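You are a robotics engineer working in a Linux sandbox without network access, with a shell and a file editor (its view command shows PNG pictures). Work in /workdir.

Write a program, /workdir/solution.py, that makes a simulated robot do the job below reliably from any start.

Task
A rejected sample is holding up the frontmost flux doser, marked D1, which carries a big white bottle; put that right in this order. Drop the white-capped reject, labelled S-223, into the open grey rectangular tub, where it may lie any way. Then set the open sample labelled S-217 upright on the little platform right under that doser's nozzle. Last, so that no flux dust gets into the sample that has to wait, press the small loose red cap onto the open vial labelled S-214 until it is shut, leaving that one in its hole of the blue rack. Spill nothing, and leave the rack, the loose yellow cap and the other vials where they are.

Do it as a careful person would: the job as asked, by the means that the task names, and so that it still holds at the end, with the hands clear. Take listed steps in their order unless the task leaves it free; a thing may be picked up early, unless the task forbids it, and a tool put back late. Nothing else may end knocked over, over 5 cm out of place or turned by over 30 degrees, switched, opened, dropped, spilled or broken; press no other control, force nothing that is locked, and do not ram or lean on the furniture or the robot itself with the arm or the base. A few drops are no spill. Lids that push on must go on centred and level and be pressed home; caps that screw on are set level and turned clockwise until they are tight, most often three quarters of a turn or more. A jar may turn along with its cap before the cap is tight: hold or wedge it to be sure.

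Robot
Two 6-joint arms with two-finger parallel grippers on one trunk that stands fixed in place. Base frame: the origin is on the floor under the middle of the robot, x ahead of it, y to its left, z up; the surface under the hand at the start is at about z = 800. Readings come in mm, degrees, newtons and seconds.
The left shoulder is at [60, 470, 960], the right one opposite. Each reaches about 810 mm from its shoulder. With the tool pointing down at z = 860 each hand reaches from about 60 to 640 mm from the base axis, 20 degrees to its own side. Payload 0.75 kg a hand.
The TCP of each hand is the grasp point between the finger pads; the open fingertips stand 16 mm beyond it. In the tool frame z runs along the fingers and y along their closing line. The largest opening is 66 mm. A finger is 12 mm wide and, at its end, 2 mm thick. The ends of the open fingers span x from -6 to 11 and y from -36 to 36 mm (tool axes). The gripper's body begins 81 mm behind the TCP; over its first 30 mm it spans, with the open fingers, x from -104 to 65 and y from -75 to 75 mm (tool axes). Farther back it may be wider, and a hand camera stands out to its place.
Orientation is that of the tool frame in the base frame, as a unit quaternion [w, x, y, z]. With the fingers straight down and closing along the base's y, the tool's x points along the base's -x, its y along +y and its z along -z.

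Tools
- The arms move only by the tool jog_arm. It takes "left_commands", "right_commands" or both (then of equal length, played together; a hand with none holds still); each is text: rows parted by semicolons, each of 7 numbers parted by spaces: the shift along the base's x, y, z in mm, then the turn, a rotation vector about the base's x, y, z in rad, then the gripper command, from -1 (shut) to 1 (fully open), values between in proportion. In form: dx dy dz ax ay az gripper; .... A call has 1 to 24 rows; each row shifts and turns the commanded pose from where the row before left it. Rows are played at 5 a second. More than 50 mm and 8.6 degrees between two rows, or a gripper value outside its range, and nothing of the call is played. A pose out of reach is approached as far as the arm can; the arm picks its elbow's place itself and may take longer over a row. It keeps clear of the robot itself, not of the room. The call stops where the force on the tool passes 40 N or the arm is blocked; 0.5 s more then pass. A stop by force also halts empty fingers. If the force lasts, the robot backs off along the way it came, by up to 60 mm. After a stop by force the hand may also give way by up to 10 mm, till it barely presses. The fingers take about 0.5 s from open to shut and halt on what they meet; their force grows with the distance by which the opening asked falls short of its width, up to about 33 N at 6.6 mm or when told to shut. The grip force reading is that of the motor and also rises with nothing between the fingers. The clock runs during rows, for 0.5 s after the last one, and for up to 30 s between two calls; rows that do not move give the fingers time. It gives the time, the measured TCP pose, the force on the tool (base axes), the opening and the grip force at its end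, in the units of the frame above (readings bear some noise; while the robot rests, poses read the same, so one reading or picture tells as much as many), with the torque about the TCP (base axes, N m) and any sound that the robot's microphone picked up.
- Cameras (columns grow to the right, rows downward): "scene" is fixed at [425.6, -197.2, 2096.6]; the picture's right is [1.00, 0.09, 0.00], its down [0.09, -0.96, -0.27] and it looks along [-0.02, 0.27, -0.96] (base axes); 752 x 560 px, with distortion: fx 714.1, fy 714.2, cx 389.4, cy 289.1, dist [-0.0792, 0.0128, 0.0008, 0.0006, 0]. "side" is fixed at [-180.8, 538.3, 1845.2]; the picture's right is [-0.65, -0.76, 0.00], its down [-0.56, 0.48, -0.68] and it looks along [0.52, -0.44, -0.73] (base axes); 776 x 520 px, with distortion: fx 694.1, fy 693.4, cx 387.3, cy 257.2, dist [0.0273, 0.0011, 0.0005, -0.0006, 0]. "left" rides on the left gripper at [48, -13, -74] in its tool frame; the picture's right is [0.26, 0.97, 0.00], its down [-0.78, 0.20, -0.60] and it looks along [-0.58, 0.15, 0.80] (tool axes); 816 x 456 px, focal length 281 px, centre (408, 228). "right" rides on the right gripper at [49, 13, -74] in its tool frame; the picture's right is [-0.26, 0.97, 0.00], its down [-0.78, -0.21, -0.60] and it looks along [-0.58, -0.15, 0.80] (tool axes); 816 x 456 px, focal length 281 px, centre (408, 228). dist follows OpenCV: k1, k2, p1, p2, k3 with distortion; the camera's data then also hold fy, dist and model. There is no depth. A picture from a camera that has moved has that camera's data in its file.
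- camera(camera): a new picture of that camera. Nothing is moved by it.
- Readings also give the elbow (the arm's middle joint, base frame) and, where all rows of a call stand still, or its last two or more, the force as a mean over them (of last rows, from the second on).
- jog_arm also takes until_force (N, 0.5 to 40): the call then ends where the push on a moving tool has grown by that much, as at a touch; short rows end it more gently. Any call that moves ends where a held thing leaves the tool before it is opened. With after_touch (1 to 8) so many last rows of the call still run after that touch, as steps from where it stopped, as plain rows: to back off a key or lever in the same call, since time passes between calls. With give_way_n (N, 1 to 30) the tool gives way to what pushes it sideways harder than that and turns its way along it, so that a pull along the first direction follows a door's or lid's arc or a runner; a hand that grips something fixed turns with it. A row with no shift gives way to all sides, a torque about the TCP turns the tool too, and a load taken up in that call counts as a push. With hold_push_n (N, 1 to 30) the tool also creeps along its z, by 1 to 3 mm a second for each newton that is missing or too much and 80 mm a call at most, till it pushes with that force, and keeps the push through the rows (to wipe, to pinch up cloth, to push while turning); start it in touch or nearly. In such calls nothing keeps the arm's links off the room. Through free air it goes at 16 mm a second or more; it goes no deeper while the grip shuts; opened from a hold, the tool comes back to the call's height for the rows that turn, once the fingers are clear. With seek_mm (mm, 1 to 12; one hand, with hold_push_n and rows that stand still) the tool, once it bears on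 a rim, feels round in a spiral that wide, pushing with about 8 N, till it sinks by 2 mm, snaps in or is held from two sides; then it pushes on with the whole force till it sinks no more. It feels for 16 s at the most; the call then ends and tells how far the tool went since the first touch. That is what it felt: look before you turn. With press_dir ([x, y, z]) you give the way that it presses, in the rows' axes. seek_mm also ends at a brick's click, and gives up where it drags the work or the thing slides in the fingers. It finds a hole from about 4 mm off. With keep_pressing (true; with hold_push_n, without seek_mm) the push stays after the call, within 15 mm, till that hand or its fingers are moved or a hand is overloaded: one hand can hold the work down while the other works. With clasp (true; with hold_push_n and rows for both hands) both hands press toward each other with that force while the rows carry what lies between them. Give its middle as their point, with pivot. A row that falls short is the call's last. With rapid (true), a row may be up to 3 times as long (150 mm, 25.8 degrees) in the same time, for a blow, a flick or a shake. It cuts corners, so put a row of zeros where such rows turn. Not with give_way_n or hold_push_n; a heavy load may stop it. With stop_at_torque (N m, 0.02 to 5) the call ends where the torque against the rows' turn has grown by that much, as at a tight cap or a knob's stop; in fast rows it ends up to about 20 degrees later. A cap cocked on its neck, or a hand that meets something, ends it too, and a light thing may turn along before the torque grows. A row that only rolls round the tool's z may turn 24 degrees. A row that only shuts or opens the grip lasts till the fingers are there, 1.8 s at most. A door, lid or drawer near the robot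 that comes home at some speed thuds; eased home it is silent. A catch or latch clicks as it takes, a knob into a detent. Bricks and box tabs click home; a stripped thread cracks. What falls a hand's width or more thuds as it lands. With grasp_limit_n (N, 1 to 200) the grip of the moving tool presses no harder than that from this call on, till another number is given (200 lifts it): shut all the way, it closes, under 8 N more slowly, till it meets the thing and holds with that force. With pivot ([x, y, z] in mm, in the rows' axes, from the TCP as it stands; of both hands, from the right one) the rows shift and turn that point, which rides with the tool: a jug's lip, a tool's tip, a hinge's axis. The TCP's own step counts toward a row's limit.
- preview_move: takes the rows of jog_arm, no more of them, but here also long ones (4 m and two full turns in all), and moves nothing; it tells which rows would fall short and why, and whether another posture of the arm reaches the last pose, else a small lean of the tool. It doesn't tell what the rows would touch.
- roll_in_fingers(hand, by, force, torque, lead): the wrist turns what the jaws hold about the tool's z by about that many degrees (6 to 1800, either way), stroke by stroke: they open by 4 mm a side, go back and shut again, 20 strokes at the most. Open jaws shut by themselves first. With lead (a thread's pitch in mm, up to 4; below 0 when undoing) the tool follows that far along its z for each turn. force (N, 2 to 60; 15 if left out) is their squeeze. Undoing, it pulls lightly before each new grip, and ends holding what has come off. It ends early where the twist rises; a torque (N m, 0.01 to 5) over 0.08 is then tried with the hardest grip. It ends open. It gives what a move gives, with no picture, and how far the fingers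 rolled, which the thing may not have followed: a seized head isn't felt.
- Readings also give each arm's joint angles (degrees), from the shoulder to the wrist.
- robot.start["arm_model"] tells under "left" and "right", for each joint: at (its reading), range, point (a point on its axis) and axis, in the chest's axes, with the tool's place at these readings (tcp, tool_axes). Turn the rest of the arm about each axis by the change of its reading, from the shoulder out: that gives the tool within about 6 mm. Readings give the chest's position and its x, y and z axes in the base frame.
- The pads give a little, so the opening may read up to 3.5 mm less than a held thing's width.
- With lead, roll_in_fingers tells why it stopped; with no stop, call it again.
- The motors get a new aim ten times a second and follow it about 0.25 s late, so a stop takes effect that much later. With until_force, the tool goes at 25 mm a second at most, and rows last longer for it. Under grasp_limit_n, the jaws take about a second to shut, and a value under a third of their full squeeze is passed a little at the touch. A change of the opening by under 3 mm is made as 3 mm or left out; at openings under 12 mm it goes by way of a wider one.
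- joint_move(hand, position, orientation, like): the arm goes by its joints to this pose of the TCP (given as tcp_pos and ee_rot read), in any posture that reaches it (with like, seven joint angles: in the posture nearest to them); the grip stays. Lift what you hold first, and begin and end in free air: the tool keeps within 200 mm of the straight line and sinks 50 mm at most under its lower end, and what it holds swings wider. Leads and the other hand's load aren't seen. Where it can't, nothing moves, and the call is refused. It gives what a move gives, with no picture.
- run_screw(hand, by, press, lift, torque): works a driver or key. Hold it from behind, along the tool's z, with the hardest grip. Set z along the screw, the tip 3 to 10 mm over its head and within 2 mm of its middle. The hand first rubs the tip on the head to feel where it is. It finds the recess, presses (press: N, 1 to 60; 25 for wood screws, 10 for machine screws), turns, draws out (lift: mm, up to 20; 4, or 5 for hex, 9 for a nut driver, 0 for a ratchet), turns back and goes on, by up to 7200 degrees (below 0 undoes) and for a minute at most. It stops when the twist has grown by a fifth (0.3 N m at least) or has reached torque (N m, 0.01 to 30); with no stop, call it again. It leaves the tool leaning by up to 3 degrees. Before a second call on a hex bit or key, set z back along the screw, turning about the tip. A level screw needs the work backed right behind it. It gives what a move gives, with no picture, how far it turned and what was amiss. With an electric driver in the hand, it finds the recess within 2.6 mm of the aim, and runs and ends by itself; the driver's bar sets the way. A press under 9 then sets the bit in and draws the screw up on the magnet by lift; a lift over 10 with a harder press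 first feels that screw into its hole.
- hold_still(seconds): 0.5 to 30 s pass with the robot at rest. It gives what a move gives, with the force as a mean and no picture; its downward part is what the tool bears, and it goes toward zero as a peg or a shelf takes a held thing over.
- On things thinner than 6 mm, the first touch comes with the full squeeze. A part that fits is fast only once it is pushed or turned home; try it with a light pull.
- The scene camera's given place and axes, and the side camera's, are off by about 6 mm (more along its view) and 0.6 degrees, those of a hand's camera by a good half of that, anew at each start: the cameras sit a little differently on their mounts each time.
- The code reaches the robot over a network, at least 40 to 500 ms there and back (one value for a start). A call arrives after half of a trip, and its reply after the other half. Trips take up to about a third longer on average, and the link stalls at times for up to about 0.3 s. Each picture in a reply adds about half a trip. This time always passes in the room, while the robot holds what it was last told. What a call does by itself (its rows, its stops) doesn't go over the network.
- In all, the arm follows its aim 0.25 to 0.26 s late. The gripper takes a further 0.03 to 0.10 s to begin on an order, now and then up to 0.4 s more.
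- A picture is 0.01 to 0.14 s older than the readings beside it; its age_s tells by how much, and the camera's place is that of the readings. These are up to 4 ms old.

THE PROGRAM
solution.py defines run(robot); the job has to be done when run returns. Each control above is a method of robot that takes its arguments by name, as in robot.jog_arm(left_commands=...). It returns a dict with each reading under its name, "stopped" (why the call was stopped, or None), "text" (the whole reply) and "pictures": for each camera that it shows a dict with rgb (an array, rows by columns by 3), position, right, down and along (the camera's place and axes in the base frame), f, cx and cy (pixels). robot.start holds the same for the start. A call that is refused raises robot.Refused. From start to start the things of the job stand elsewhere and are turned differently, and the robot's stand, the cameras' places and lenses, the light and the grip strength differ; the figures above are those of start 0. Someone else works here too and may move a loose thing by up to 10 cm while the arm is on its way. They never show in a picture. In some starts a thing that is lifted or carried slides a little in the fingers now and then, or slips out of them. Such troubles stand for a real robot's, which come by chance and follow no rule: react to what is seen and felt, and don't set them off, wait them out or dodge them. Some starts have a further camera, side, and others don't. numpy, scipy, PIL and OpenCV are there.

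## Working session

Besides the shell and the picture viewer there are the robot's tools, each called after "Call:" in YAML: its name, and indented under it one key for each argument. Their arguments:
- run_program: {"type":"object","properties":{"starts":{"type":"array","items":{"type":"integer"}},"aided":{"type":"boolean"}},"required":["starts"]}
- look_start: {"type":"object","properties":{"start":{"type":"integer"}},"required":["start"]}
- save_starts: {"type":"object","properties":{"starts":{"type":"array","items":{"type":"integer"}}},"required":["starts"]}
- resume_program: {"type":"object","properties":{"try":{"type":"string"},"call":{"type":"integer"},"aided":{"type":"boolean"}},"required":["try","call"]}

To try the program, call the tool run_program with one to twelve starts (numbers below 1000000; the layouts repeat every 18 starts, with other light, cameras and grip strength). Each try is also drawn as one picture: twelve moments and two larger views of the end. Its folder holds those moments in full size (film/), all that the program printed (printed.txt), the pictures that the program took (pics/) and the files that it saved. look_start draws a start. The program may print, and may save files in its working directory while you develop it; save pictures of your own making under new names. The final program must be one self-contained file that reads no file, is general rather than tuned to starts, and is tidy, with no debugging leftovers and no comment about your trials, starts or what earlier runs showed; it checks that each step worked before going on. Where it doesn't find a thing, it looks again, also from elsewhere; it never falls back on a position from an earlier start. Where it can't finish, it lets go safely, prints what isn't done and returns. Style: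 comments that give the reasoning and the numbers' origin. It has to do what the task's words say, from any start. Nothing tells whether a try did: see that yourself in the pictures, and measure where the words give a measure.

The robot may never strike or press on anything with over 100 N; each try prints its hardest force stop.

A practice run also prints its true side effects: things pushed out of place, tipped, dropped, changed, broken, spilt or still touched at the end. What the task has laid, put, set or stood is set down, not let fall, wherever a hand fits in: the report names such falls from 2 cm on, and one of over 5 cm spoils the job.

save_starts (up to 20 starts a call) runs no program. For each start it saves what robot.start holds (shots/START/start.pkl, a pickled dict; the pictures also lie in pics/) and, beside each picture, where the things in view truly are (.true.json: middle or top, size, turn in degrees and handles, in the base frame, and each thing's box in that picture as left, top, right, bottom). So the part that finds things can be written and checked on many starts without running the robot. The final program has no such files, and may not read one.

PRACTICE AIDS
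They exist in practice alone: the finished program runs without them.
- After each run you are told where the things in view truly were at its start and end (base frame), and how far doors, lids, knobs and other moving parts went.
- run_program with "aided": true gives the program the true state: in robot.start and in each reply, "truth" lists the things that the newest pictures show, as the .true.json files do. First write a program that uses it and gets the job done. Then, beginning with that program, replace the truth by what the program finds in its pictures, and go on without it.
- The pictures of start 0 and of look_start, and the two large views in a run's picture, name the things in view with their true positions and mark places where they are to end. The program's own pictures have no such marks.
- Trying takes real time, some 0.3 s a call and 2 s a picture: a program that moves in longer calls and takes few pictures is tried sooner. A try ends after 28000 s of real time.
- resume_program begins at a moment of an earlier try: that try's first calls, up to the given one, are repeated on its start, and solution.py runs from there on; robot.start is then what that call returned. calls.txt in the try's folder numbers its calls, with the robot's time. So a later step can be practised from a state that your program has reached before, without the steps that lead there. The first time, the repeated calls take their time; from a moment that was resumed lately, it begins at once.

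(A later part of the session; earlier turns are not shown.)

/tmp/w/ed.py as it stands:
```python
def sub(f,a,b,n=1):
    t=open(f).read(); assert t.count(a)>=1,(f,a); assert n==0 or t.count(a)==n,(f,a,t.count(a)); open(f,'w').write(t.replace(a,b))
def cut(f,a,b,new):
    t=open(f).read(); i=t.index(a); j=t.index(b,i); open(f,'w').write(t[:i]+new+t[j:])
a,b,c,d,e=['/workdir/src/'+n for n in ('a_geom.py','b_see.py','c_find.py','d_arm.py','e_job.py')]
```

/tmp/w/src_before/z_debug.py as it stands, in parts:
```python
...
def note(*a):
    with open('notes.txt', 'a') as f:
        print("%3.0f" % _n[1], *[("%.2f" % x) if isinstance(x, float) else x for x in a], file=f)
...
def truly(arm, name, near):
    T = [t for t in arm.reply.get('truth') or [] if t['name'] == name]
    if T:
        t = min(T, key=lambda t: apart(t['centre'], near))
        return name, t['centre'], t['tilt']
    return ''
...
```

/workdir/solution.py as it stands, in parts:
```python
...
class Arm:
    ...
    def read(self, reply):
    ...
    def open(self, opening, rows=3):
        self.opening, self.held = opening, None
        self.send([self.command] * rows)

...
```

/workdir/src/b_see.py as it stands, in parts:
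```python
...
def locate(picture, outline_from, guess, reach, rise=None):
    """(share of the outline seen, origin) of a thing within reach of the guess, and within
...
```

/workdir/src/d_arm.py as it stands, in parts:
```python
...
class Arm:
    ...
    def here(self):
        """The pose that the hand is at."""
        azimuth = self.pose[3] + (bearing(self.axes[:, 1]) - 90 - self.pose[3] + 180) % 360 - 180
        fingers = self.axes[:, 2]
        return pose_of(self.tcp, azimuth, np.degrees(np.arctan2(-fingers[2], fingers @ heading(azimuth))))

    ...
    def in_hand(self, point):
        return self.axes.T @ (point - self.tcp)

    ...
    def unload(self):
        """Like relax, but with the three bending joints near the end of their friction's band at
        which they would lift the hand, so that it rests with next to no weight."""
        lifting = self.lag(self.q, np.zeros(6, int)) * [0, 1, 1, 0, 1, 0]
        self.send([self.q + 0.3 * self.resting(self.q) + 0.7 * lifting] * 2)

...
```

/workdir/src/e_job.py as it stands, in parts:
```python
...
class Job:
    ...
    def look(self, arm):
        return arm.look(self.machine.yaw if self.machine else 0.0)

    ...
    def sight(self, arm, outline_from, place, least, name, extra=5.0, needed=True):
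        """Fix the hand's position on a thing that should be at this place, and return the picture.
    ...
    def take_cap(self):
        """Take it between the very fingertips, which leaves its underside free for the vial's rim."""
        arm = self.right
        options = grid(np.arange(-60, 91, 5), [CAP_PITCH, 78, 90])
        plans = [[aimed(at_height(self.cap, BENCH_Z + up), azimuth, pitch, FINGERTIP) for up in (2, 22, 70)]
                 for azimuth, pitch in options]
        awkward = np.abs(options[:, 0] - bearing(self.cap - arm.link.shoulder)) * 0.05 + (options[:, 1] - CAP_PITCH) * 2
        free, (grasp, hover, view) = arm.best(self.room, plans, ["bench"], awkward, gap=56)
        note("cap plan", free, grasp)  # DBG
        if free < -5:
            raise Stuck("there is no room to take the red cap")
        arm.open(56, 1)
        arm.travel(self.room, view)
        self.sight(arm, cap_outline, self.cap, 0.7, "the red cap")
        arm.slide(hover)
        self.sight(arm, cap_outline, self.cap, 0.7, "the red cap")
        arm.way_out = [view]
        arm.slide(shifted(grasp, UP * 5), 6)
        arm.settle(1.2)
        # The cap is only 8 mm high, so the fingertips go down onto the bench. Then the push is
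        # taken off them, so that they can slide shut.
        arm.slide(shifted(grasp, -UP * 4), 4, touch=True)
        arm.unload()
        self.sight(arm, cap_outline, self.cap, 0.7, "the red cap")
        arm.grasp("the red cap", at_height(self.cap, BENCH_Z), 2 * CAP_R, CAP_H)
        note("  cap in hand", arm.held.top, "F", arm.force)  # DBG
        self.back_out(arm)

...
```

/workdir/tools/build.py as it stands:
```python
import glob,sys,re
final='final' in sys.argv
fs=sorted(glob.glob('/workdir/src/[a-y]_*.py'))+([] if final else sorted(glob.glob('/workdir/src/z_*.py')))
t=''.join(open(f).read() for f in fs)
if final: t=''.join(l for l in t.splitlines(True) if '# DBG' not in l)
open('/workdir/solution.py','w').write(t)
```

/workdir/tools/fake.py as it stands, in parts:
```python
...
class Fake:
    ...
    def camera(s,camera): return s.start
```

```bash
cd /workdir; cat > /tmp/w/scan.py <<'E'
import glob,re,os,numpy as np
n=0
for r in sorted(glob.glob('/workdir/runs/*')):
    f=r+'/notes.txt'
    if not os.path.exists(f): continue
    src=open(r+'/solution.py').read() if os.path.exists(r+'/solution.py') else ''
    probe='PROBE' in src or 'probe' in src
    t=open(f).read(); n+=1
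    out=[]
    for key in ('tub','sample','cap'):
        ps=[]
        for l in t.splitlines():
            if 'survey:' in l:
                m=re.search(r' %s \[([^\]]*)\]'%key,l)
                if m: ps.append((l.split()[0],np.array(m.group(1).split(),float)))
        for (t0,a),(t1,b) in zip(ps,ps[1:]):
            if np.linalg.norm(a-b)>8: out.append('%s moved %.0f @%s'%(key,np.linalg.norm(a-b),t1))
    for l in t.splitlines():
        if 'left the tool' in l or 'not in the fingers' in l or 'not seen where' in l or 'turned in' in l: out.append(l[:60])
    if out: print(os.path.basename(r),'L%d'%(int(r.split('start')[1].split('_')[0])%18),'PROBE' if probe else '',out[:4])
print(n)
E
python3 /tmp/w/scan.py | cut -c1-230
```

```text
016_start61 L7  ['sample moved 110 @121', 'sample moved 93 @200']
018_start73 L1  ['tub moved 8 @110', 'sample moved 89 @110']
018_start74 L2  ['sample moved 417 @126']
018_start75 L3  ['sample moved 459 @136']
018_start76 L4  ['sample moved 477 @123']
018_start77 L5  ['sample moved 503 @113']
018_start80 L8  ['sample moved 486 @115']
019_start18000 L0  ['sample moved 494 @160']
019_start18667 L1  ['sample moved 87 @87', 'sample moved 539 @146']
019_start20001 L3  ['sample moved 456 @158']
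019_start20668 L4  ['sample moved 378 @138']
019_start21335 L5  ['sample moved 501 @124']
019_start22669 L7  ['sample moved 105 @101', 'sample moved 555 @174', 'cap moved 100 @453']
019_start27338 L14  ['sample moved 399 @168', 'cap moved 143 @337']
019_start28005 L15  ['sample moved 377 @131']
021_start22669 L7  ['sample moved 120 @109', 'sample moved 603 @181']
021_start27338 L14  ['sample moved 399 @254']
027_start17875 L1  ['sample moved 85 @98']
030_start10813 L13 PROBE [' 65 AGAIN S-223 is not in the fingers 50.80 65.90']
030_start1804 L4 PROBE [' 46 AGAIN the tub is not seen where it was 28.60 66.00', '100 AGAIN S-217 is not seen where it was 55.90 66.00', '206 AGAIN the red cap is not seen where it was 49.90 55.90', '223 AGAIN the rack is not see
030_start3610 L10 PROBE [' 66 AGAIN the tub is not seen where it was 28.60 65.90', '124 AGAIN S-217 is not seen where it was 55.40 65.90', '214 AGAIN the red cap is not seen where it was 49.80 56.00', '241 AGAIN the red cap is not
030_start7215 L15 PROBE [' 47 AGAIN S-223 is not in the fingers 51.10 66.00']
030_start9016 L16 PROBE [' 49 AGAIN S-223 is not in the fingers 51.50 66.00']
031_start10813 L13 PROBE [' 57 AGAIN S-223 is not in the fingers 50.80 65.90']
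031_start12603 L3 PROBE ['tub moved 10 @99', 'tub moved 12 @106', 'tub moved 9 @178', 'tub moved 9 @185']
031_start14409 L9 PROBE ['tub moved 12 @416', 'tub moved 10 @451', ' 44 AGAIN S-223 is not in the fingers 50.90 65.90', '123 AGAIN S-223 is not seen where it was 56.00 65.90']
031_start16211 L11 PROBE [' 46 AGAIN S-223 is not in the fingers 50.70 66.00', '129 AGAIN S-223 is not seen where it was 55.80 66.00', '227 AGAIN the tub is not seen where it was 32.10 66.00', '241 AGAIN the tub is not seen where 
031_start7215 L15 PROBE [' 44 AGAIN S-223 is not in the fingers 50.50 66.00', '145 AGAIN S-223 is not seen where it was 55.60 66.00', '233 AGAIN S-223 is not seen where it was 55.60 66.00', '323 AGAIN S-223 is not seen where it wa
031_start9016 L16 PROBE [' 49 AGAIN S-223 is not in the fingers 51.50 66.00']
032_start12603 L3 PROBE [' 43 AGAIN S-223 is not in the fingers 51.10 66.10']
032_start14409 L9 PROBE [' 42 AGAIN S-223 is not in the fingers 50.90 65.90', '219 AGAIN the red cap is not in the fingers 50.20 57.20']
032_start16211 L11 PROBE [' 48 AGAIN S-223 is not in the fingers 50.70 66.00']
032_start7215 L15 PROBE [' 43 AGAIN S-223 is not in the fingers 50.70 66.00', '223 AGAIN the red cap is not in the fingers 49.60 56.90']
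032_start9016 L16 PROBE [' 44 AGAIN S-223 is not in the fingers 51.50 66.00']
033_start10802 L2 PROBE [' 40 AGAIN S-223 is not in the fingers 50.90 65.90']
033_start10813 L13 PROBE [' 58 AGAIN S-223 is not in the fingers 50.80 65.90']
033_start14412 L12 PROBE ['tub moved 10 @63', 'tub moved 10 @90', 'tub moved 10 @90', 'tub moved 10 @119']
033_start16206 L6 PROBE [' 48 AGAIN S-223 is not in the fingers 50.80 66.00']
033_start16211 L11 PROBE [' 45 AGAIN S-223 is not in the fingers 50.70 66.00']
034_start14412 L12 PROBE ['tub moved 10 @63', 'tub moved 10 @100', ' 58 AGAIN S-223 is not in the fingers 51.30 66.00', '231 AGAIN the red cap is not in the fingers 49.90 56.50']
034_start18013 L13 PROBE [' 78 AGAIN S-223 is not seen where it was 55.40 66.00', '100 AGAIN S-223 is not seen where it was 55.40 66.00']
035_start100807 L7  ['sample moved 122 @108']
035_start104815 L1  ['sample moved 87 @96']
037_start208059 L15  ['cap moved 211 @165', '157 stopped stopped in row 18 (right hand): the held thing l', '160 AGAIN the red cap is not in the fingers 50.40 56.80']
111
```

Call:
run_program:
  starts: [208059]

```text
start 208059: the program ran to its end; ended at 192 s after 93 calls; force stops 0; side effects: none; picture: runs/038_start208059/film.png
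truly, at the start (base frame, mm): rejected sample vial middle [706.0, 320.0, 1026.0], turned -90.0 degrees; reject tub middle [360.0, 1.0, 856.0], turned -179.0 degrees; sample vial middle [287.0, 85.0, 831.0], turned 75.0 degrees; first doser stand top [706.0, 320.0, 995.0], turned -90.0 degrees; sample vial middle [555.0, -172.0, 835.0], turned -90.0 degrees; front mixer cup middle [481.0, 433.0, 1206.0], turned to 0.0 degrees (shut 0.0, open 360.0); front mixer clamp middle [471.0, 434.0, 1268.0], turned to 0.0 degrees (shut 0.0, open 155.0); vial cap middle [350.0, -300.0, 804.0], turned -90.0 degrees; jar lid middle [569.0, -475.0, 859.0], turned -90.0 degrees; jar lid middle [569.0, -390.0, 859.0], turned -90.0 degrees; reset switch middle [521.0, 278.0, 860.0], turned to 60.0 degrees (shut 0.0, open 60.0); limestone jar middle [569.0, -475.0, 831.0], turned -90.0 degrees; iron ore jar middle [569.0, -390.0, 831.0], turned -90.0 degrees; vial cap middle [555.0, -256.0, 865.0], turned -90.0 degrees; vial cap middle [706.0, 320.0, 1056.0], turned -90.0 degrees
truly, at the end (base frame, mm): rejected sample vial middle [360.0, 4.0, 835.0], turned 168.0 degrees; reject tub middle [360.0, 1.0, 856.0], turned -179.0 degrees; sample vial middle [706.0, 318.0, 1026.0], turned -163.0 degrees; first doser stand top [706.0, 320.0, 995.0], turned -90.0 degrees; sample vial middle [556.0, -171.0, 835.0], turned -90.0 degrees; front mixer cup middle [481.0, 433.0, 1206.0], turned to 0.0 degrees (shut 0.0, open 360.0); front mixer clamp middle [471.0, 434.0, 1268.0], turned to 0.0 degrees (shut 0.0, open 155.0); vial cap middle [350.0, -300.0, 804.0], turned -90.0 degrees
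truly, parts that move: front mixer cup turns from 0 (shut) to 360 (open) degrees: 0 at the start, 0 to 0 on the way, 0 at the end; front mixer clamp turns from 0 (shut) to 155 (open) degrees: 0 at the start, 0 to 0 on the way, 0 at the end; reset switch turns from 0 (shut) to 60 (open) degrees: 60 at the start, 60 to 60 on the way, 60 at the end; main switch turns from 0 (shut) to 90 (open) degrees: 90 at the start, 90 to 90 on the way, 90 at the end; extraction switch turns from 0 (shut) to 60 (open) degrees: 60 at the start, 60 to 60 on the way, 60 at the end; doser dial turns from 0 (shut) to 135 (open) degrees: 0 at the start, 0 to 0 on the way, 0 at the end; grams dial turns from 0 (shut) to 100 (open) degrees: 0 at the start, 0 to 0 on the way, 0 at the end; dose button slides from 0 (shut) to 4 (open) mm: -0 at the start, -0 to -0 on the way, -0 at the end
Done.
```

```bash
cd /workdir; grep -A14 "cap plan" runs/038_start208059/notes.txt | head -0; sed -n '/cap plan/,$p' runs/038_start208059/notes.txt | grep -vE "fingers|turn|picture|fix " | cut -c1-150 | head -40; grep -n "^CAP_R\|CAP_R *=\|CAP_R," src/b_see.py src/a_geom.py src/c_find.py | head -3
```

```text
132 cap plan 24.34 [360.  -74.  818.4  90.   65. ]
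140     follow right [360.  -74.  886.4  90.   65. ] err [ 1.3 -1.9 -1.4] F [3.7 2.5 5.8] gap 56.00
140   sight the red cap 1.00 [-0.1  1.1  0. ] reach 17
142     follow right [360.  -74.  838.4  90.   65. ] err [0.3 1.2 1.8] F [2.4 1.9 6.1] gap 56.00
142   sight the red cap 1.00 [-0.1  0.6 -0.5] reach 8
145     follow right [360.  -74.  823.4  90.   65. ] err [ 0.8 -0.7  0.9] F [2.1 3.2 5.9] gap 56.00
147     follow right [360.  -74.  814.4  90.   65. ] err [ 0.7 -0.3  4.2] F [-2.1 -5.8 13.3] gap 56.20
148   sight the red cap 0.97 [-0.4  0.5  0. ] reach 7
151   cap in hand [ 1.4 -0.  11.3] F [3.6 3.7 0.3]
154     follow right [360.  -74.  886.4  90.   65. ] err [1.6 0.  0.3] F [ 0.4 -0.7 -9.4] gap 35.30
154 rack plan 38.54 [ 562.1 -175.5  877.4   44.6   65. ]
158     follow right [ 561.5 -176.1  929.6   44.6   65. ] err [ 0.  -2.9 -3.4] F [-18.3  -8.7  -2.3] gap 35.30
158   sight S-214 0.93 [ 2.  -0.3  0.5] reach 16
161     follow right [ 561.5 -176.1  909.6   44.6   65. ] err [-0.8  1.5 -0.1] F [3.8 1.4 7.2] gap 35.30
161   sight S-214 0.74 [-0.2 -0.3  0.1] reach 7
161   gauge 0.90 top [-0.1 -0.9  3.2] lean -0.52
161     held [ 2.4 -0.5 12.1] 65.12
161   cap gauge 
163     follow right [ 561.6 -175.3  892.8   44.6   65.1] err [ 0.2 -0.1 -0.5] F [1.8 1.2 6. ] gap 35.30
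163  settled  
165     follow right [ 561.6 -175.3  885.8   44.6   65.1] err [ 0.6 -0.   0.5] F [2.5 0.9 5.3] gap 35.30
165  down [ 0.7 -0.   0.5]  
169     follow right [ 561.6 -175.3  910.8   44.6   65.1] err [0.2 0.2 2.8] F [-0.7  0.5 -8.8] gap 44.30
169   cap lies 0.94 [0.3 0.4 0.5] 
174     follow right [ 564.9 -172.7  892.6   44.6   65.1] err [-0.1  0.3 -0.8] F [4.9 1.5 5.8] gap 0.00
175     follow right [ 564.9 -172.7  884.6   44.6   65.1] err [0.2 1.  3. ] F [3.6 2.  7.6] gap 0.00
176     press 10 F [ 7.8  4.  12.3] drift [-0.4  0.  -0.4] False 
177     press 14 F [ 5.5  3.1 15.3] drift [-0.6 -0.1 -0.6] False 
178     press 18 F [-3.7 -2.3 16.6] drift [-0.3 -0.2 -0.9] False 
179   !! heard: snap
179     press 22 F [-9.9 -4.8 21.2] drift [-0.5 -0.2 -2. ] True 
183     follow right [ 564.6 -173.1  912.    44.6   65.1] err [0.6 0.7 1.8] F [ 3.4  1.3 -7. ] gap 0.00
184   cap lies 0.90 [ 0.5  1.1 -0.6] 
187     follow right [ 564.6 -173.1  939.    44.6   65.1] err [-0.4  0.7 -0.1] F [ 0.2  1.  -9.1] gap 50.30
192     follow right [ 230. -520. 1150.    0.   90.] err [ 1.2 -0.7 -1. ] F [ 2.9  0.9 -7.7] gap 50.30
src/a_geom.py:26:CAP_R, CAP_H, CAP_LID = 18.3, 7.8, 2.6  # lid: how far a shut cap's top lies over the vial's rim
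src/c_find.py:228:    return Outline(colour, full=0.3).drum(CAP_R, -CAP_H, 0, 48, eye)
src/c_find.py:246:    outline = Outline(full=0.25).flanks(CAP_R, top - CAP_H + 1.5, top - 1, 4, eye)
```

```bash
cd /workdir; cp solution.py /tmp/w/solution_dbg.py; cat > solution.py <<'E'
from PIL import Image
def run(robot):
    def show(tag, r):
        print(tag, r["time_s"], r["right_tcp_pos"], r["right_finger_gap"], r["right_gripper_force"], r["stopped"] if "stopped" in r else None)
    def pic(n):
        Image.fromarray(robot.camera(camera="right")["pictures"]["right"]["rgb"]).save("own_%d.png" % n)
    show("start", robot.start); pic(0)
    for k in range(2):
        show("still", robot.jog_arm(right_commands=";".join(["0 0 0 0 0 0 -1"] * 24)))
    pic(1)
    for k in range(4):
        s = 1 if k % 2 == 0 else -1
        show("move", robot.jog_arm(right_commands=";".join(["%f %f %f 0 0 %f -1" % (s * 5, -s * 12, s * 4, -s * 0.05)] * 15)))
        pic(2 + k)
E
```

```text
(no output)
```

Call:
resume_program:
  try: "037_start208059"
  call: 71

```text
start 208059: the program ran to its end; ended at 179 s after 12 calls; force stops 0; side effects: sample/cap is still touched; picture: runs/039_start208059/film.png
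truly, at the start (base frame, mm): rejected sample vial middle [706.0, 320.0, 1026.0], turned -90.0 degrees; reject tub middle [360.0, 1.0, 856.0], turned -179.0 degrees; sample vial middle [287.0, 85.0, 831.0], turned 75.0 degrees; first doser stand top [706.0, 320.0, 995.0], turned -90.0 degrees; sample vial middle [555.0, -172.0, 835.0], turned -90.0 degrees; front mixer cup middle [481.0, 433.0, 1206.0], turned to 0.0 degrees (shut 0.0, open 360.0); front mixer clamp middle [471.0, 434.0, 1268.0], turned to 0.0 degrees (shut 0.0, open 155.0); vial cap middle [350.0, -300.0, 804.0], turned -90.0 degrees; jar lid middle [569.0, -475.0, 859.0], turned -90.0 degrees; jar lid middle [569.0, -390.0, 859.0], turned -90.0 degrees; reset switch middle [521.0, 278.0, 860.0], turned to 60.0 degrees (shut 0.0, open 60.0); limestone jar middle [569.0, -475.0, 831.0], turned -90.0 degrees; iron ore jar middle [569.0, -390.0, 831.0], turned -90.0 degrees; vial cap middle [555.0, -256.0, 865.0], turned -90.0 degrees; vial cap middle [706.0, 320.0, 1056.0], turned -90.0 degrees
truly, at the end (base frame, mm): rejected sample vial middle [361.0, -5.0, 835.0], turned 171.0 degrees; reject tub middle [360.0, 1.0, 856.0], turned -179.0 degrees; sample vial middle [705.0, 319.0, 1026.0], turned -163.0 degrees; first doser stand top [706.0, 320.0, 995.0], turned -90.0 degrees; sample vial middle [555.0, -172.0, 835.0], turned -90.0 degrees; vial cap middle [353.0, -67.0, 886.0], turned -90.0 degrees; vial cap middle [361.0, -5.0, 865.0], turned 171.0 degrees; rear mixer button middle [529.0, -74.0, 856.0], slid to -0.0 (shut 0.0, open 4.0); front mixer button middle [529.0, -26.0, 856.0], slid to -0.0 (shut 0.0, open 4.0); dose button middle [529.0, 22.0, 856.0], slid to -0.0 (shut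 0.0, open 4.0); grams dial middle [529.0, 78.0, 860.0], turned to 0.0 degrees (shut 0.0, open 100.0); vial cap middle [350.0, -300.0, 804.0], turned -90.0 degrees; emergency stop button middle [610.0, -70.0, 874.0], slid to 0.0 (shut 0.0, open 8.0); vial drawer middle [387.0, 46.0, 662.0], slid to 0.0 (shut 0.0, open 400.0); blank vial middle [597.0, -172.0, 835.0], turned -90.0 degrees; vial cap middle [555.0, -256.0, 865.0], turned -90.0 degrees
truly, parts that move: front mixer cup turns from 0 (shut) to 360 (open) degrees: 0 at the start, 0 to 0 on the way, 0 at the end; front mixer clamp turns from 0 (shut) to 155 (open) degrees: 0 at the start, 0 to 0 on the way, 0 at the end; reset switch turns from 0 (shut) to 60 (open) degrees: 60 at the start, 60 to 60 on the way, 60 at the end; main switch turns from 0 (shut) to 90 (open) degrees: 90 at the start, 90 to 90 on the way, 90 at the end; extraction switch turns from 0 (shut) to 60 (open) degrees: 60 at the start, 60 to 60 on the way, 60 at the end; doser dial turns from 0 (shut) to 135 (open) degrees: 0 at the start, 0 to 0 on the way, 0 at the end; grams dial turns from 0 (shut) to 100 (open) degrees: 0 at the start, 0 to 0 on the way, 0 at the end; dose button slides from 0 (shut) to 4 (open) mm: -0 at the start, -0 to -0 on the way, -0 at the end
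start 152.3 [348.8, -70.4, 883.3] 35.3 32.9 None
still 158.1 [349.5, -69.3, 886.2] 35.3 32.6 None
still 163.4 [349.7, -68.8, 887.7] 35.3 32.7 None
move 167.4 [426.0, -242.5, 952.6] 35.3 32.9 None
move 171.3 [351.8, -70.8, 902.5] 35.2 33.2 None
move 175.3 [425.2, -243.5, 954.8] 35.2 32.6 None
move 179.2 [350.7, -69.6, 902.1] 35.2 32.8 None
```

```bash
cd /workdir; cat > solution.py <<'E'
def run(robot):
    r = robot.start
    print(r["text"][:900])
E
```

```text
(no output)
```

Call:
resume_program:
  try: "037_start208059"
  call: 72

```text
start 208059: the program ran to its end; ended at 157 s after 0 calls; force stops 0; side effects: sample/cap is still touched; picture: runs/040_start208059/film.png
truly, at the start (base frame, mm): rejected sample vial middle [706.0, 320.0, 1026.0], turned -90.0 degrees; reject tub middle [360.0, 1.0, 856.0], turned -179.0 degrees; sample vial middle [287.0, 85.0, 831.0], turned 75.0 degrees; first doser stand top [706.0, 320.0, 995.0], turned -90.0 degrees; sample vial middle [555.0, -172.0, 835.0], turned -90.0 degrees; front mixer cup middle [481.0, 433.0, 1206.0], turned to 0.0 degrees (shut 0.0, open 360.0); front mixer clamp middle [471.0, 434.0, 1268.0], turned to 0.0 degrees (shut 0.0, open 155.0); vial cap middle [350.0, -300.0, 804.0], turned -90.0 degrees; jar lid middle [569.0, -475.0, 859.0], turned -90.0 degrees; jar lid middle [569.0, -390.0, 859.0], turned -90.0 degrees; reset switch middle [521.0, 278.0, 860.0], turned to 60.0 degrees (shut 0.0, open 60.0); limestone jar middle [569.0, -475.0, 831.0], turned -90.0 degrees; iron ore jar middle [569.0, -390.0, 831.0], turned -90.0 degrees; vial cap middle [555.0, -256.0, 865.0], turned -90.0 degrees; vial cap middle [706.0, 320.0, 1056.0], turned -90.0 degrees
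truly, at the end (base frame, mm): reject tub middle [360.0, 1.0, 856.0], turned -179.0 degrees; sample vial middle [705.0, 319.0, 1026.0], turned -163.0 degrees; first doser stand top [706.0, 320.0, 995.0], turned -90.0 degrees; sample vial middle [555.0, -172.0, 835.0], turned -90.0 degrees; vial cap middle [552.0, -174.0, 913.0], turned -136.0 degrees; vial cap middle [555.0, -256.0, 865.0], turned -90.0 degrees; blank vial middle [597.0, -172.0, 835.0], turned -90.0 degrees; blank vial middle [597.0, -214.0, 835.0], turned -90.0 degrees; small vial rack middle [576.0, -235.0, 821.0], turned -90.0 degrees; dosed sample vial middle [555.0, -256.0, 835.0], turned -90.0 degrees; rear mixer button middle [529.0, -74.0, 856.0], slid to -0.0 (shut 0.0, open 4.0); emergency stop button middle [610.0, -70.0, 874.0], slid to 0.0 (shut 0.0, open 8.0); front mixer button middle [529.0, -26.0, 856.0], slid to -0.0 (shut 0.0, open 4.0); steel sample cup middle [704.0, -190.0, 820.0], turned -90.0 degrees; dose button middle [529.0, 22.0, 856.0], slid to -0.0 (shut 0.0, open 4.0); jar lid middle [569.0, -390.0, 859.0], turned -90.0 degrees
truly, parts that move: front mixer cup turns from 0 (shut) to 360 (open) degrees: 0 at the start, 0 to 0 on the way, 0 at the end; front mixer clamp turns from 0 (shut) to 155 (open) degrees: 0 at the start, 0 to 0 on the way, 0 at the end; reset switch turns from 0 (shut) to 60 (open) degrees: 60 at the start, 60 to 60 on the way, 60 at the end; rear mixer button slides from 0 (shut) to 4 (open) mm: -0 at the start, -0 to -0 on the way, -0 at the end; front mixer button slides from 0 (shut) to 4 (open) mm: -0 at the start, -0 to -0 on the way, -0 at the end; dose button slides from 0 (shut) to 4 (open) mm: -0 at the start, -0 to -0 on the way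, -0 at the end; grams dial turns from 0 (shut) to 100 (open) degrees: 0 at the start, 0 to 0 on the way, 0 at the end; vial drawer slides from 0 (shut) to 400 (open) mm: 0 at the start, 0 to 0 on the way, 0 at the end
time_s: 156.6
left_tcp_pos: [210.1, 519.5, 1152.3]
left_ee_rot: [0.004, -0.017, 1.0, 0.011]
left_wrist_force: [-1.3, -0.7, -0.7]
left_mean force: [-1.31, -1.34, -0.85]
left_wrist_torque: [-0.01, -0.06, 0.04]
left_finger_gap: 50.4
left_gripper_force: 0.0
left_joint angles: [-16.8, -35.0, 0.0, 103.1, -1.2, 111.1, -15.4]
left_elbow: [-58.1, 434.0, 1239.9]
right_tcp_pos: [549.7, -173.7, 926.6]
right_ee_rot: [0.192, -0.413, 0.888, 0.063]
right_wrist_force: [-17.6, -8.9, -2.2]
right_mean force: [-17.85, -9.12, -2.01]
right_wrist_torque: [0.14, -0.16, 0.02]
right_finger_gap: 35.3
right_gripper_force: 32.9
right_joint angles: [29.2, 30.9, 0.0, 74.0, 6.9, 52.6, -23.8]
right_elbow: [239.0, -369.9, 1187.0]
right joints allow a turn about the tool's z of: [190.0, -150.0]
chest position: [-0.0, 0.0, 959.9]
chest axes: [[1.0, 0.0, 0.0], [0.0, 1.0, 0.0], [0.0, 0.0, 1.0]]
```

```bash
cd /workdir; python3 tools/build.py; for s in 202019 206041; do echo == $s; sed -n '/cap in hand/,$p' runs/037_start$s/notes.txt | grep -vE "fingers|picture|fix |press|cap gauge|settled" | cut -c1-130 | head -48; done
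```

```text
== 202019
152   cap in hand [ 5.4  0.  11.7] F [ 1.   0.9 -0.7]
155     follow right [343.7 -67.1 886.4  20.   65. ] err [1.  2.  3.5] F [ 0.6  2.6 -7.8] gap 35.40
155 rack plan 56.73 [ 406.9 -171.1  877.4   44.8   64.5]
159     follow right [ 408.8 -169.2  931.6   44.8   64.5] err [ 0.8 -1.5  0.3] F [1.5 2.1 7.6] gap 35.40
159     turn [-0.1 -0.2  0.2]
159   sight S-214 0.99 [0.9 1.6 1.4] reach 16
162     follow right [ 408.8 -169.2  911.6   44.8   64.5] err [-0.5 -0.4 -1.3] F [1.1 0.1 6.4] gap 35.40
162     turn [-0.  0. -0.]
162   sight S-214 0.62 [-0.1 -0.4  0.4] reach 7
162   gauge 0.92 top [ 2.8 -0.3 -0.1] lean 1.14
162     held [ 7.3 -0.5 13.3] 64.17
164     follow right [ 409.1 -168.1  896.    44.8   64.2] err [ 1.1 -0.4  0.3] F [0.1 2.1 6.3] gap 35.40
168       trim 3 err [3.  1.7 2.7]
172       trim 3 err [-0.3 -0.1 -0. ]
174     follow right [ 409.1 -168.1  889.    44.8   64.2] err [-1.2  0.3 -0.1] F [-0.7  0.3  5.5] gap 35.40
174  down [-1.2  0.3 -0.1]  
177     follow right [ 410.  -168.4  896.1   44.8   64.2] err [-0.3 -1.9 -1. ] F [-0.2 -0.3 -9.6] gap 35.40
180       trim 3 err [-0.3  1.   1. ]
184       trim 3 err [-1.3 -1.1 -0.6]
187       trim 3 err [0.8 0.2 0.2]
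191       trim 3 err [ 0.3 -1.2  0.1]
193     follow right [ 410.  -168.4  889.1   44.8   64.2] err [-0.4  0.5  0.1] F [1.5 1.7 6.3] gap 35.40
193  down [0.4 0.3 0.2]  
198     follow right [ 409.1 -168.1  914.    44.8   64.2] err [-1.5  1.3 -0.6] F [ 1.9  1.4 -8.9] gap 44.40
198     turn [-0.1  0.1 -0. ]
198   cap lies 0.79 [-3.  -2.   3.7] 
203     follow right [ 403.8 -173.3  891.5   44.8   64.2] err [-0.  -0.4 -0.7] F [2.1 3.  6.3] gap 50.60
205     follow right [ 403.8 -173.3  880.5   44.8   64.2] err [ 0.3 -0.6 -0.9] F [ 0.  -1.1  4.8] gap 50.60
208 AGAIN the cap lies askew 50.40 35.90
212     follow right [ 409.3 -168.7  939.    44.8   64.2] err [-0.7  1.   0.2] F [ 0.  -0.8 -9.6] gap 35.90
217     follow right [ 286.6 -520.  1150.     0.    64.2] err [-1.9 -0.2 -1.6] F [ -2.9   2.9 -10.3] gap 35.90
217 survey: missing [] tub [385.7 120.7 912. ] 142.00 sample [306.9 213.4 862. ] cap [346.2 -66.2 807.8] waiting [ 408.8 -168.8  8
217 rack plan 60.35 [ 406.7 -170.8  877.4   44.8   64.2]
225     follow right [ 406.6 -171.   927.2   44.8   64.2] err [1.3 1.5 0.2] F [-8.  -7.   1.2] gap 35.90
225     turn [-0.  -0.1  0. ]
225   sight S-214 1.00 [ 0.5  0.1 -0.3] reach 7
228     follow right [ 406.6 -171.   907.2   44.8   64.2] err [-0.8 -0.6 -1.5] F [0.8 2.4 6.8] gap 35.90
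228     turn [-0.  0.  0.]
228   sight S-214 0.73 [-0.2 -0.   0.1] reach 7
228   gauge 0.96 top [-2.1 -0.5  1.4] lean -8.32
228     held [-0.8 -0.4  9.7] 72.50
231     follow right [ 405.9 -171.1  889.8   44.8   72.5] err [ 1.  -0.6 -0.5] F [-11.4 -10.3  -1. ] gap 35.90
235       trim 3 err [ 0.2  0.4 -1.1]
237     follow right [ 405.9 -171.1  882.8   44.8   72.5] err [-0.1  0.7 -0.5] F [0.2 1.1 5.9] gap 35.90
237  down [-0.2  0.6 -0.5]  
242     follow right [ 405.9 -171.1  907.8   44.8   72.5] err [-1.4 -0.4 -1.1] F [-0.8 -0.1 -9.6] gap 43.80
242     turn [ 0.   0.2 -0.2]
242   cap lies 0.96 [-0.1 -0.   0.3] 
== 206041
165   cap in hand [ 1.9 -0.  11.6] F [ 1.8  1.  -0.3]
168     follow right [ 347.9 -165.   886.4    0.    65. ] err [-0.7  1.3 -0.5] F [ 1.3  1.6 -8.3] gap 35.90
168 rack plan 36.28 [ 553.5 -265.6  877.4   45.6   64.9]
172     follow right [ 553.2 -265.9  930.1   45.6   64.9] err [-1.8 -0.3 -3.5] F [-16.3  -3.5  -0.8] gap 35.90
172     turn [ 0.3  0.3 -0.2]
172   sight S-214 0.77 [ 1.3 -0.8  0.9] reach 17
175     follow right [ 553.2 -265.9  910.1   45.6   64.9] err [-1.5 -0.4 -3.3] F [-2.1 -0.3  4.4] gap 35.90
175     turn [ 0.   0.1 -0.1]
175   sight S-214 0.54 [-0.2 -0.1  0.1] reach 7
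175   gauge 0.75 top [ 2.2 -0.1  0.5] lean -0.81
175     held [ 3.8 -0.2 12.4] 65.16
177     follow right [ 554.  -264.8  893.6   45.6   65.2] err [ 0.7 -2.2  0.7] F [ 1.8 -0.5  5.1] gap 35.90
181       trim 3 err [2.2 0.7 1.2]
184       trim 3 err [ 1.5 -0.4  1.1]
188       trim 3 err [ 0.4  1.  -0.6]
191       trim 3 err [-1.4 -1.  -1. ]
193     follow right [ 554.  -264.8  886.6   45.6   65.2] err [2.  1.5 1.8] F [-15.1  -6.1  -1. ] gap 35.90
193  down [2.1 1.6 1.9]  
195     follow right [ 552.5 -265.9  892.3   45.6   65.2] err [-0.8 -0.6  0.2] F [15.9  4.9 -3.8] gap 35.90
198       trim 3 err [0.6 0.5 0.5]
202       trim 3 err [ 1.2 -1.   0.6]
206       trim 3 err [-1.   1.4 -0.3]
209       trim 3 err [-0.3 -0.9 -0. ]
211     follow right [ 552.5 -265.9  885.3   45.6   65.2] err [-0.7  1.1 -0.4] F [-0.4 -1.5  5.8] gap 35.90
211  down [-2.2  0.1 -1.7]  
213     follow right [ 554.  -266.   893.5   45.6   65.2] err [0.4 0.6 2.1] F [ 3.6  1.2 -8.3] gap 35.90
217       trim 3 err [-0.5  0.2 -0.7]
219     follow right [ 554.  -266.   886.5   45.6   65.2] err [-0.5  0.6 -0.2] F [-1.2  1.7  4.4] gap 35.90
219  down [-0.4 -0.4 -0.3]  
223     follow right [ 554.  -264.8  911.6   45.6   65.2] err [-1.1 -0.2 -1.4] F [ 0.8 -0.6 -9.3] gap 43.80
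223     turn [-0.   0.  -0.1]
223   cap lies 0.79 [-3.4 -2.4  5.1] 
227     follow right [ 550.7 -267.3  891.5   45.6   65.2] err [ 0.2  0.7 -0.2] F [1.8 1.  6.6] gap 49.70
229     follow right [ 550.7 -267.3  880.5   45.6   65.2] err [-0.8  0.2 -0.3] F [-3.7 -0.3  4.5] gap 49.70
232 AGAIN the cap lies askew 50.20 36.10
236     follow right [ 556.  -263.1  939.    45.6   65.2] err [-0.3  0.3 -0.4] F [ 0.6 -0.2 -8.5] gap 36.10
240     follow right [ 284.8 -520.  1150.     0.    65.1] err [-1.1  0.   1.4] F [ 3.2  1.6 -6.6] gap 36.10
240 survey: missing [] tub [353.6 -10.5 912. ] 8.50 sample [414.4 107.1 862. ] cap [ 350.6 -165.   807.8] waiting [ 554.4 -262.8  
240 rack plan 35.92 [ 552.5 -264.7  877.4   45.6   65.1]
247     follow right [ 552.3 -265.   927.9   45.6   65.1] err [-1.3 -0.1 -1.3] F [-13.9  -5.8  -0.8] gap 35.40
247     turn [-0.  -0.1 -0. ]
247   sight S-214 1.00 [ 0.5  0.2 -0.4] reach 7
250     follow right [ 552.3 -265.   907.9   45.6   65.1] err [ 0.7 -0.7  0.6] F [2.4 1.6 6.3] gap 35.40
250     turn [ 0.  -0.1  0. ]
250   sight S-214 0.77 [-0.5 -0.3  0.6] reach 7
250   gauge 0.85 top [-2.5 -0.1  0.1] lean -10.38
250     held [-1.2 -0.   9.2] 75.44
253     follow right [ 551.9 -265.3  889.4   45.6   75.4] err [1.  0.3 1.4] F [-12.9  -4.3  -0.3] gap 35.40
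```

```bash
cd /workdir; cat src/z_debug.py; grep -A6 "gauge 0.78 top \[ 2.4" runs/034_start18003/notes.txt | head -0; grep -E "cap lies|  gauge| down|AGAIN" runs/034_start18003/notes.txt | tail -8; grep -n "def locate\b" -A32 src/b_see.py; grep -n "def locate_leaning" -A22 src/b_see.py
```

```text
import pickle, sys
np.set_printoptions(precision=1, suppress=True, linewidth=220)
_n = [0, 0.0, {}, 0]
def note(*a):
    with open('notes.txt', 'a') as f:
        print("%3.0f" % _n[1], *[("%.2f" % x) if isinstance(x, float) else x for x in a], file=f)
def keep(p, arm=None, yaw=None):
    _n[0] += 1
    f = sys._getframe(1); names = []
    while f and len(names) < 8:
        names.append(f.f_code.co_name); f = f.f_back
    tag = [n for n in names if n not in ('look', 'fix_on_doser', 'views', 'sight', 'foot_from_seat')][0]
    d = dict(jpg=cv2.imencode('.png', p.rgb)[1], position=p.pos, right=p.axes[:, 0], down=p.axes[:, 1], along=p.axes[:, 2], f=p.focal[0], fy=p.focal[1], cx=p.centre[0], cy=p.centre[1], dist=p.dist, yaw=yaw)
    if arm is not None: d.update(tcp=arm.tcp, axes=arm.axes, gap=arm.gap, errors=arm.errors, q=arm.q, held=arm.held and (arm.held.foot, arm.held.axis), hand=arm.hand, pose=arm.pose, truth=arm.reply.get('truth'))
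    pickle.dump(d, open('k%03d_%s.pkl' % (_n[0], tag), 'wb'))
    note('  picture', _n[0], tag)
def truly(arm, name, near):
    T = [t for t in arm.reply.get('truth') or [] if t['name'] == name]
    if T:
        t = min(T, key=lambda t: apart(t['centre'], near))
        return name, t['centre'], t['tilt']
    return ''
def trace(arm, reply):
    _n[1] = reply['time_s']; _n[3] += 1
    for l in reply['text'].splitlines():
        if 'heard' in l: note('  !!', l)
    for t in reply.get('truth') or []:
        if t['name'] in ('reject tub', 'small vial rack', 'rejected sample vial'):
            old = _n[2].get(t['name'])
            if old is not None and np.linalg.norm(np.subtract(old, t['centre'])) > 3 and not (t['name'][:8] == 'rejected' and arm.opening == 0): note('  truth moved', t['name'], old, t['centre'], t['tilt'])
            _n[2][t['name']] = t['centre']
275   gauge 0.56 top [-3.6 -2.   2.2] lean -12.34
297  down [0.4 0.5 0.6] ('vial cap', [545.0, -270.0, 874.0], 12) ('sample vial', [544.0, -272.0, 835.0], 0)
301   cap lies 0.57 [0.3 0.9 2.1] ('vial cap', [547.0, -270.0, 869.0], 9)
311 AGAIN the cap lies askew 50.00 35.70
330   gauge 0.85 top [-3.4 -0.2  0.4] lean 9.75
346  down [-0.2 -0.2 -0.3] ('vial cap', [543.0, -273.0, 871.0], 3) ('sample vial', [544.0, -272.0, 835.0], 0)
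351   cap lies 0.98 [-0.5 -0.2  1.4] ('vial cap', [544.0, -272.0, 866.0], 0)
366   cap lies 0.92 [-0.2  0.7  0. ] ('vial cap', [544.0, -271.0, 865.0], 0)
245:def locate(picture, outline_from, guess, reach, rise=None):
246-    """(share of the outline seen, origin) of a thing within reach of the guess, and within
247-    rise of its height. outline_from(eye) gives its outline as seen from there."""
248-    outline = outline_from(picture.pos - guess)
249-    view = guess + outline.points.mean(0) - picture.pos
250-    distance = np.linalg.norm(view)
251-    across = heading(bearing(view) + 90)
252-    frame = np.array([view / distance, across, np.cross(view / distance, across)])
253-    # Steps of two pixels across the view; along it, of 2 % of the distance, which changes the size as little.
254-    step = max(2 * distance / picture.focal[0], reach / 40)
255-    shifts = grid(span(reach, min(0.02 * distance, reach)), span(reach, step), span(reach, step)) @ frame
256-    places = guess + shifts[np.abs(shifts[:, 2]) <= (rise or reach)]
257-    fits = []
258-    for _, place in peaks(places, outline.scores(picture, places), 0.02 * distance, 4):
259-        for _ in range(2):
260-            share, place = outline_from(picture.pos - place).refine(picture, place)
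261-        fits.append((share, place))
262-    return max(fits, key=lambda fit: fit[0])
263-
264-
265-def locate_leaning(picture, outline_from, guess, reach, expected, axis, lean):
266-    """Like locate, for a thing that may be turned from the expected turn about that axis, by up
267-    to `lean` degrees. Also returns the turn that takes it from upright to how it is."""
268-    def leaning(turn):
269-        return lambda eye: outline_from(turn.T @ eye).turned(turn)
270-
271-    fits = []
272-    for turn in Rotation.from_rotvec(np.radians(span(lean, 5))[:, None] * axis).as_matrix() @ expected:
273-        share, place = locate(picture, leaning(turn), guess, reach)
274-        for _ in range(2):
275-            outline = leaning(turn)(picture.pos - place)
276-            share, place = outline.refine(picture, place, spins=axis)
277-            turn = outline.turn
265:def locate_leaning(picture, outline_from, guess, reach, expected, axis, lean):
266-    """Like locate, for a thing that may be turned from the expected turn about that axis, by up
267-    to `lean` degrees. Also returns the turn that takes it from upright to how it is."""
268-    def leaning(turn):
269-        return lambda eye: outline_from(turn.T @ eye).turned(turn)
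270-
271-    fits = []
272-    for turn in Rotation.from_rotvec(np.radians(span(lean, 5))[:, None] * axis).as_matrix() @ expected:
273-        share, place = locate(picture, leaning(turn), guess, reach)
274-        for _ in range(2):
275-            outline = leaning(turn)(picture.pos - place)
276-            share, place = outline.refine(picture, place, spins=axis)
277-            turn = outline.turn
278-        fits.append((share, place, turn))
279-    return max(fits, key=lambda fit: fit[0])
```

```bash
cd /workdir; cat > /tmp/w/p1.py <<'E'
exec(open('/tmp/w/ed.py').read())
sub(e,'''        note("  cap in hand", arm.held.top, "F", arm.force)  # DBG
''','''        note("  cap in hand", arm.held.top, "after", arm.in_hand(self.cap), "F", arm.force, truly(arm, "vial cap", self.cap))  # DBG
        probe_cap(self, arm)  # DBG
''')
sub(e,'''        arm.unload()
        self.sight(arm, cap_outline, self.cap, 0.7, "the red cap")
''','''        arm.unload()
        self.sight(arm, cap_outline, self.cap, 0.7, "the red cap")
        note("  cap before", truly(arm, "vial cap", self.cap))  # DBG
''')
E
python3 /tmp/w/p1.py; cat >> src/z_debug.py <<'E'
def probe_cap(job, arm):
    p = job.look(arm)
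    share, top = locate(p, cap_outline, job.cap, 8)
    d = top - p.pos
    flat = p.pos + d * (job.cap[2] - p.pos[2]) / d[2]
    note("  cap shut", share, "seen", arm.in_hand(top), "on plane", arm.in_hand(flat), "pitch", arm.here[4])
E
python3 tools/build.py
```

```text
(no output)
```

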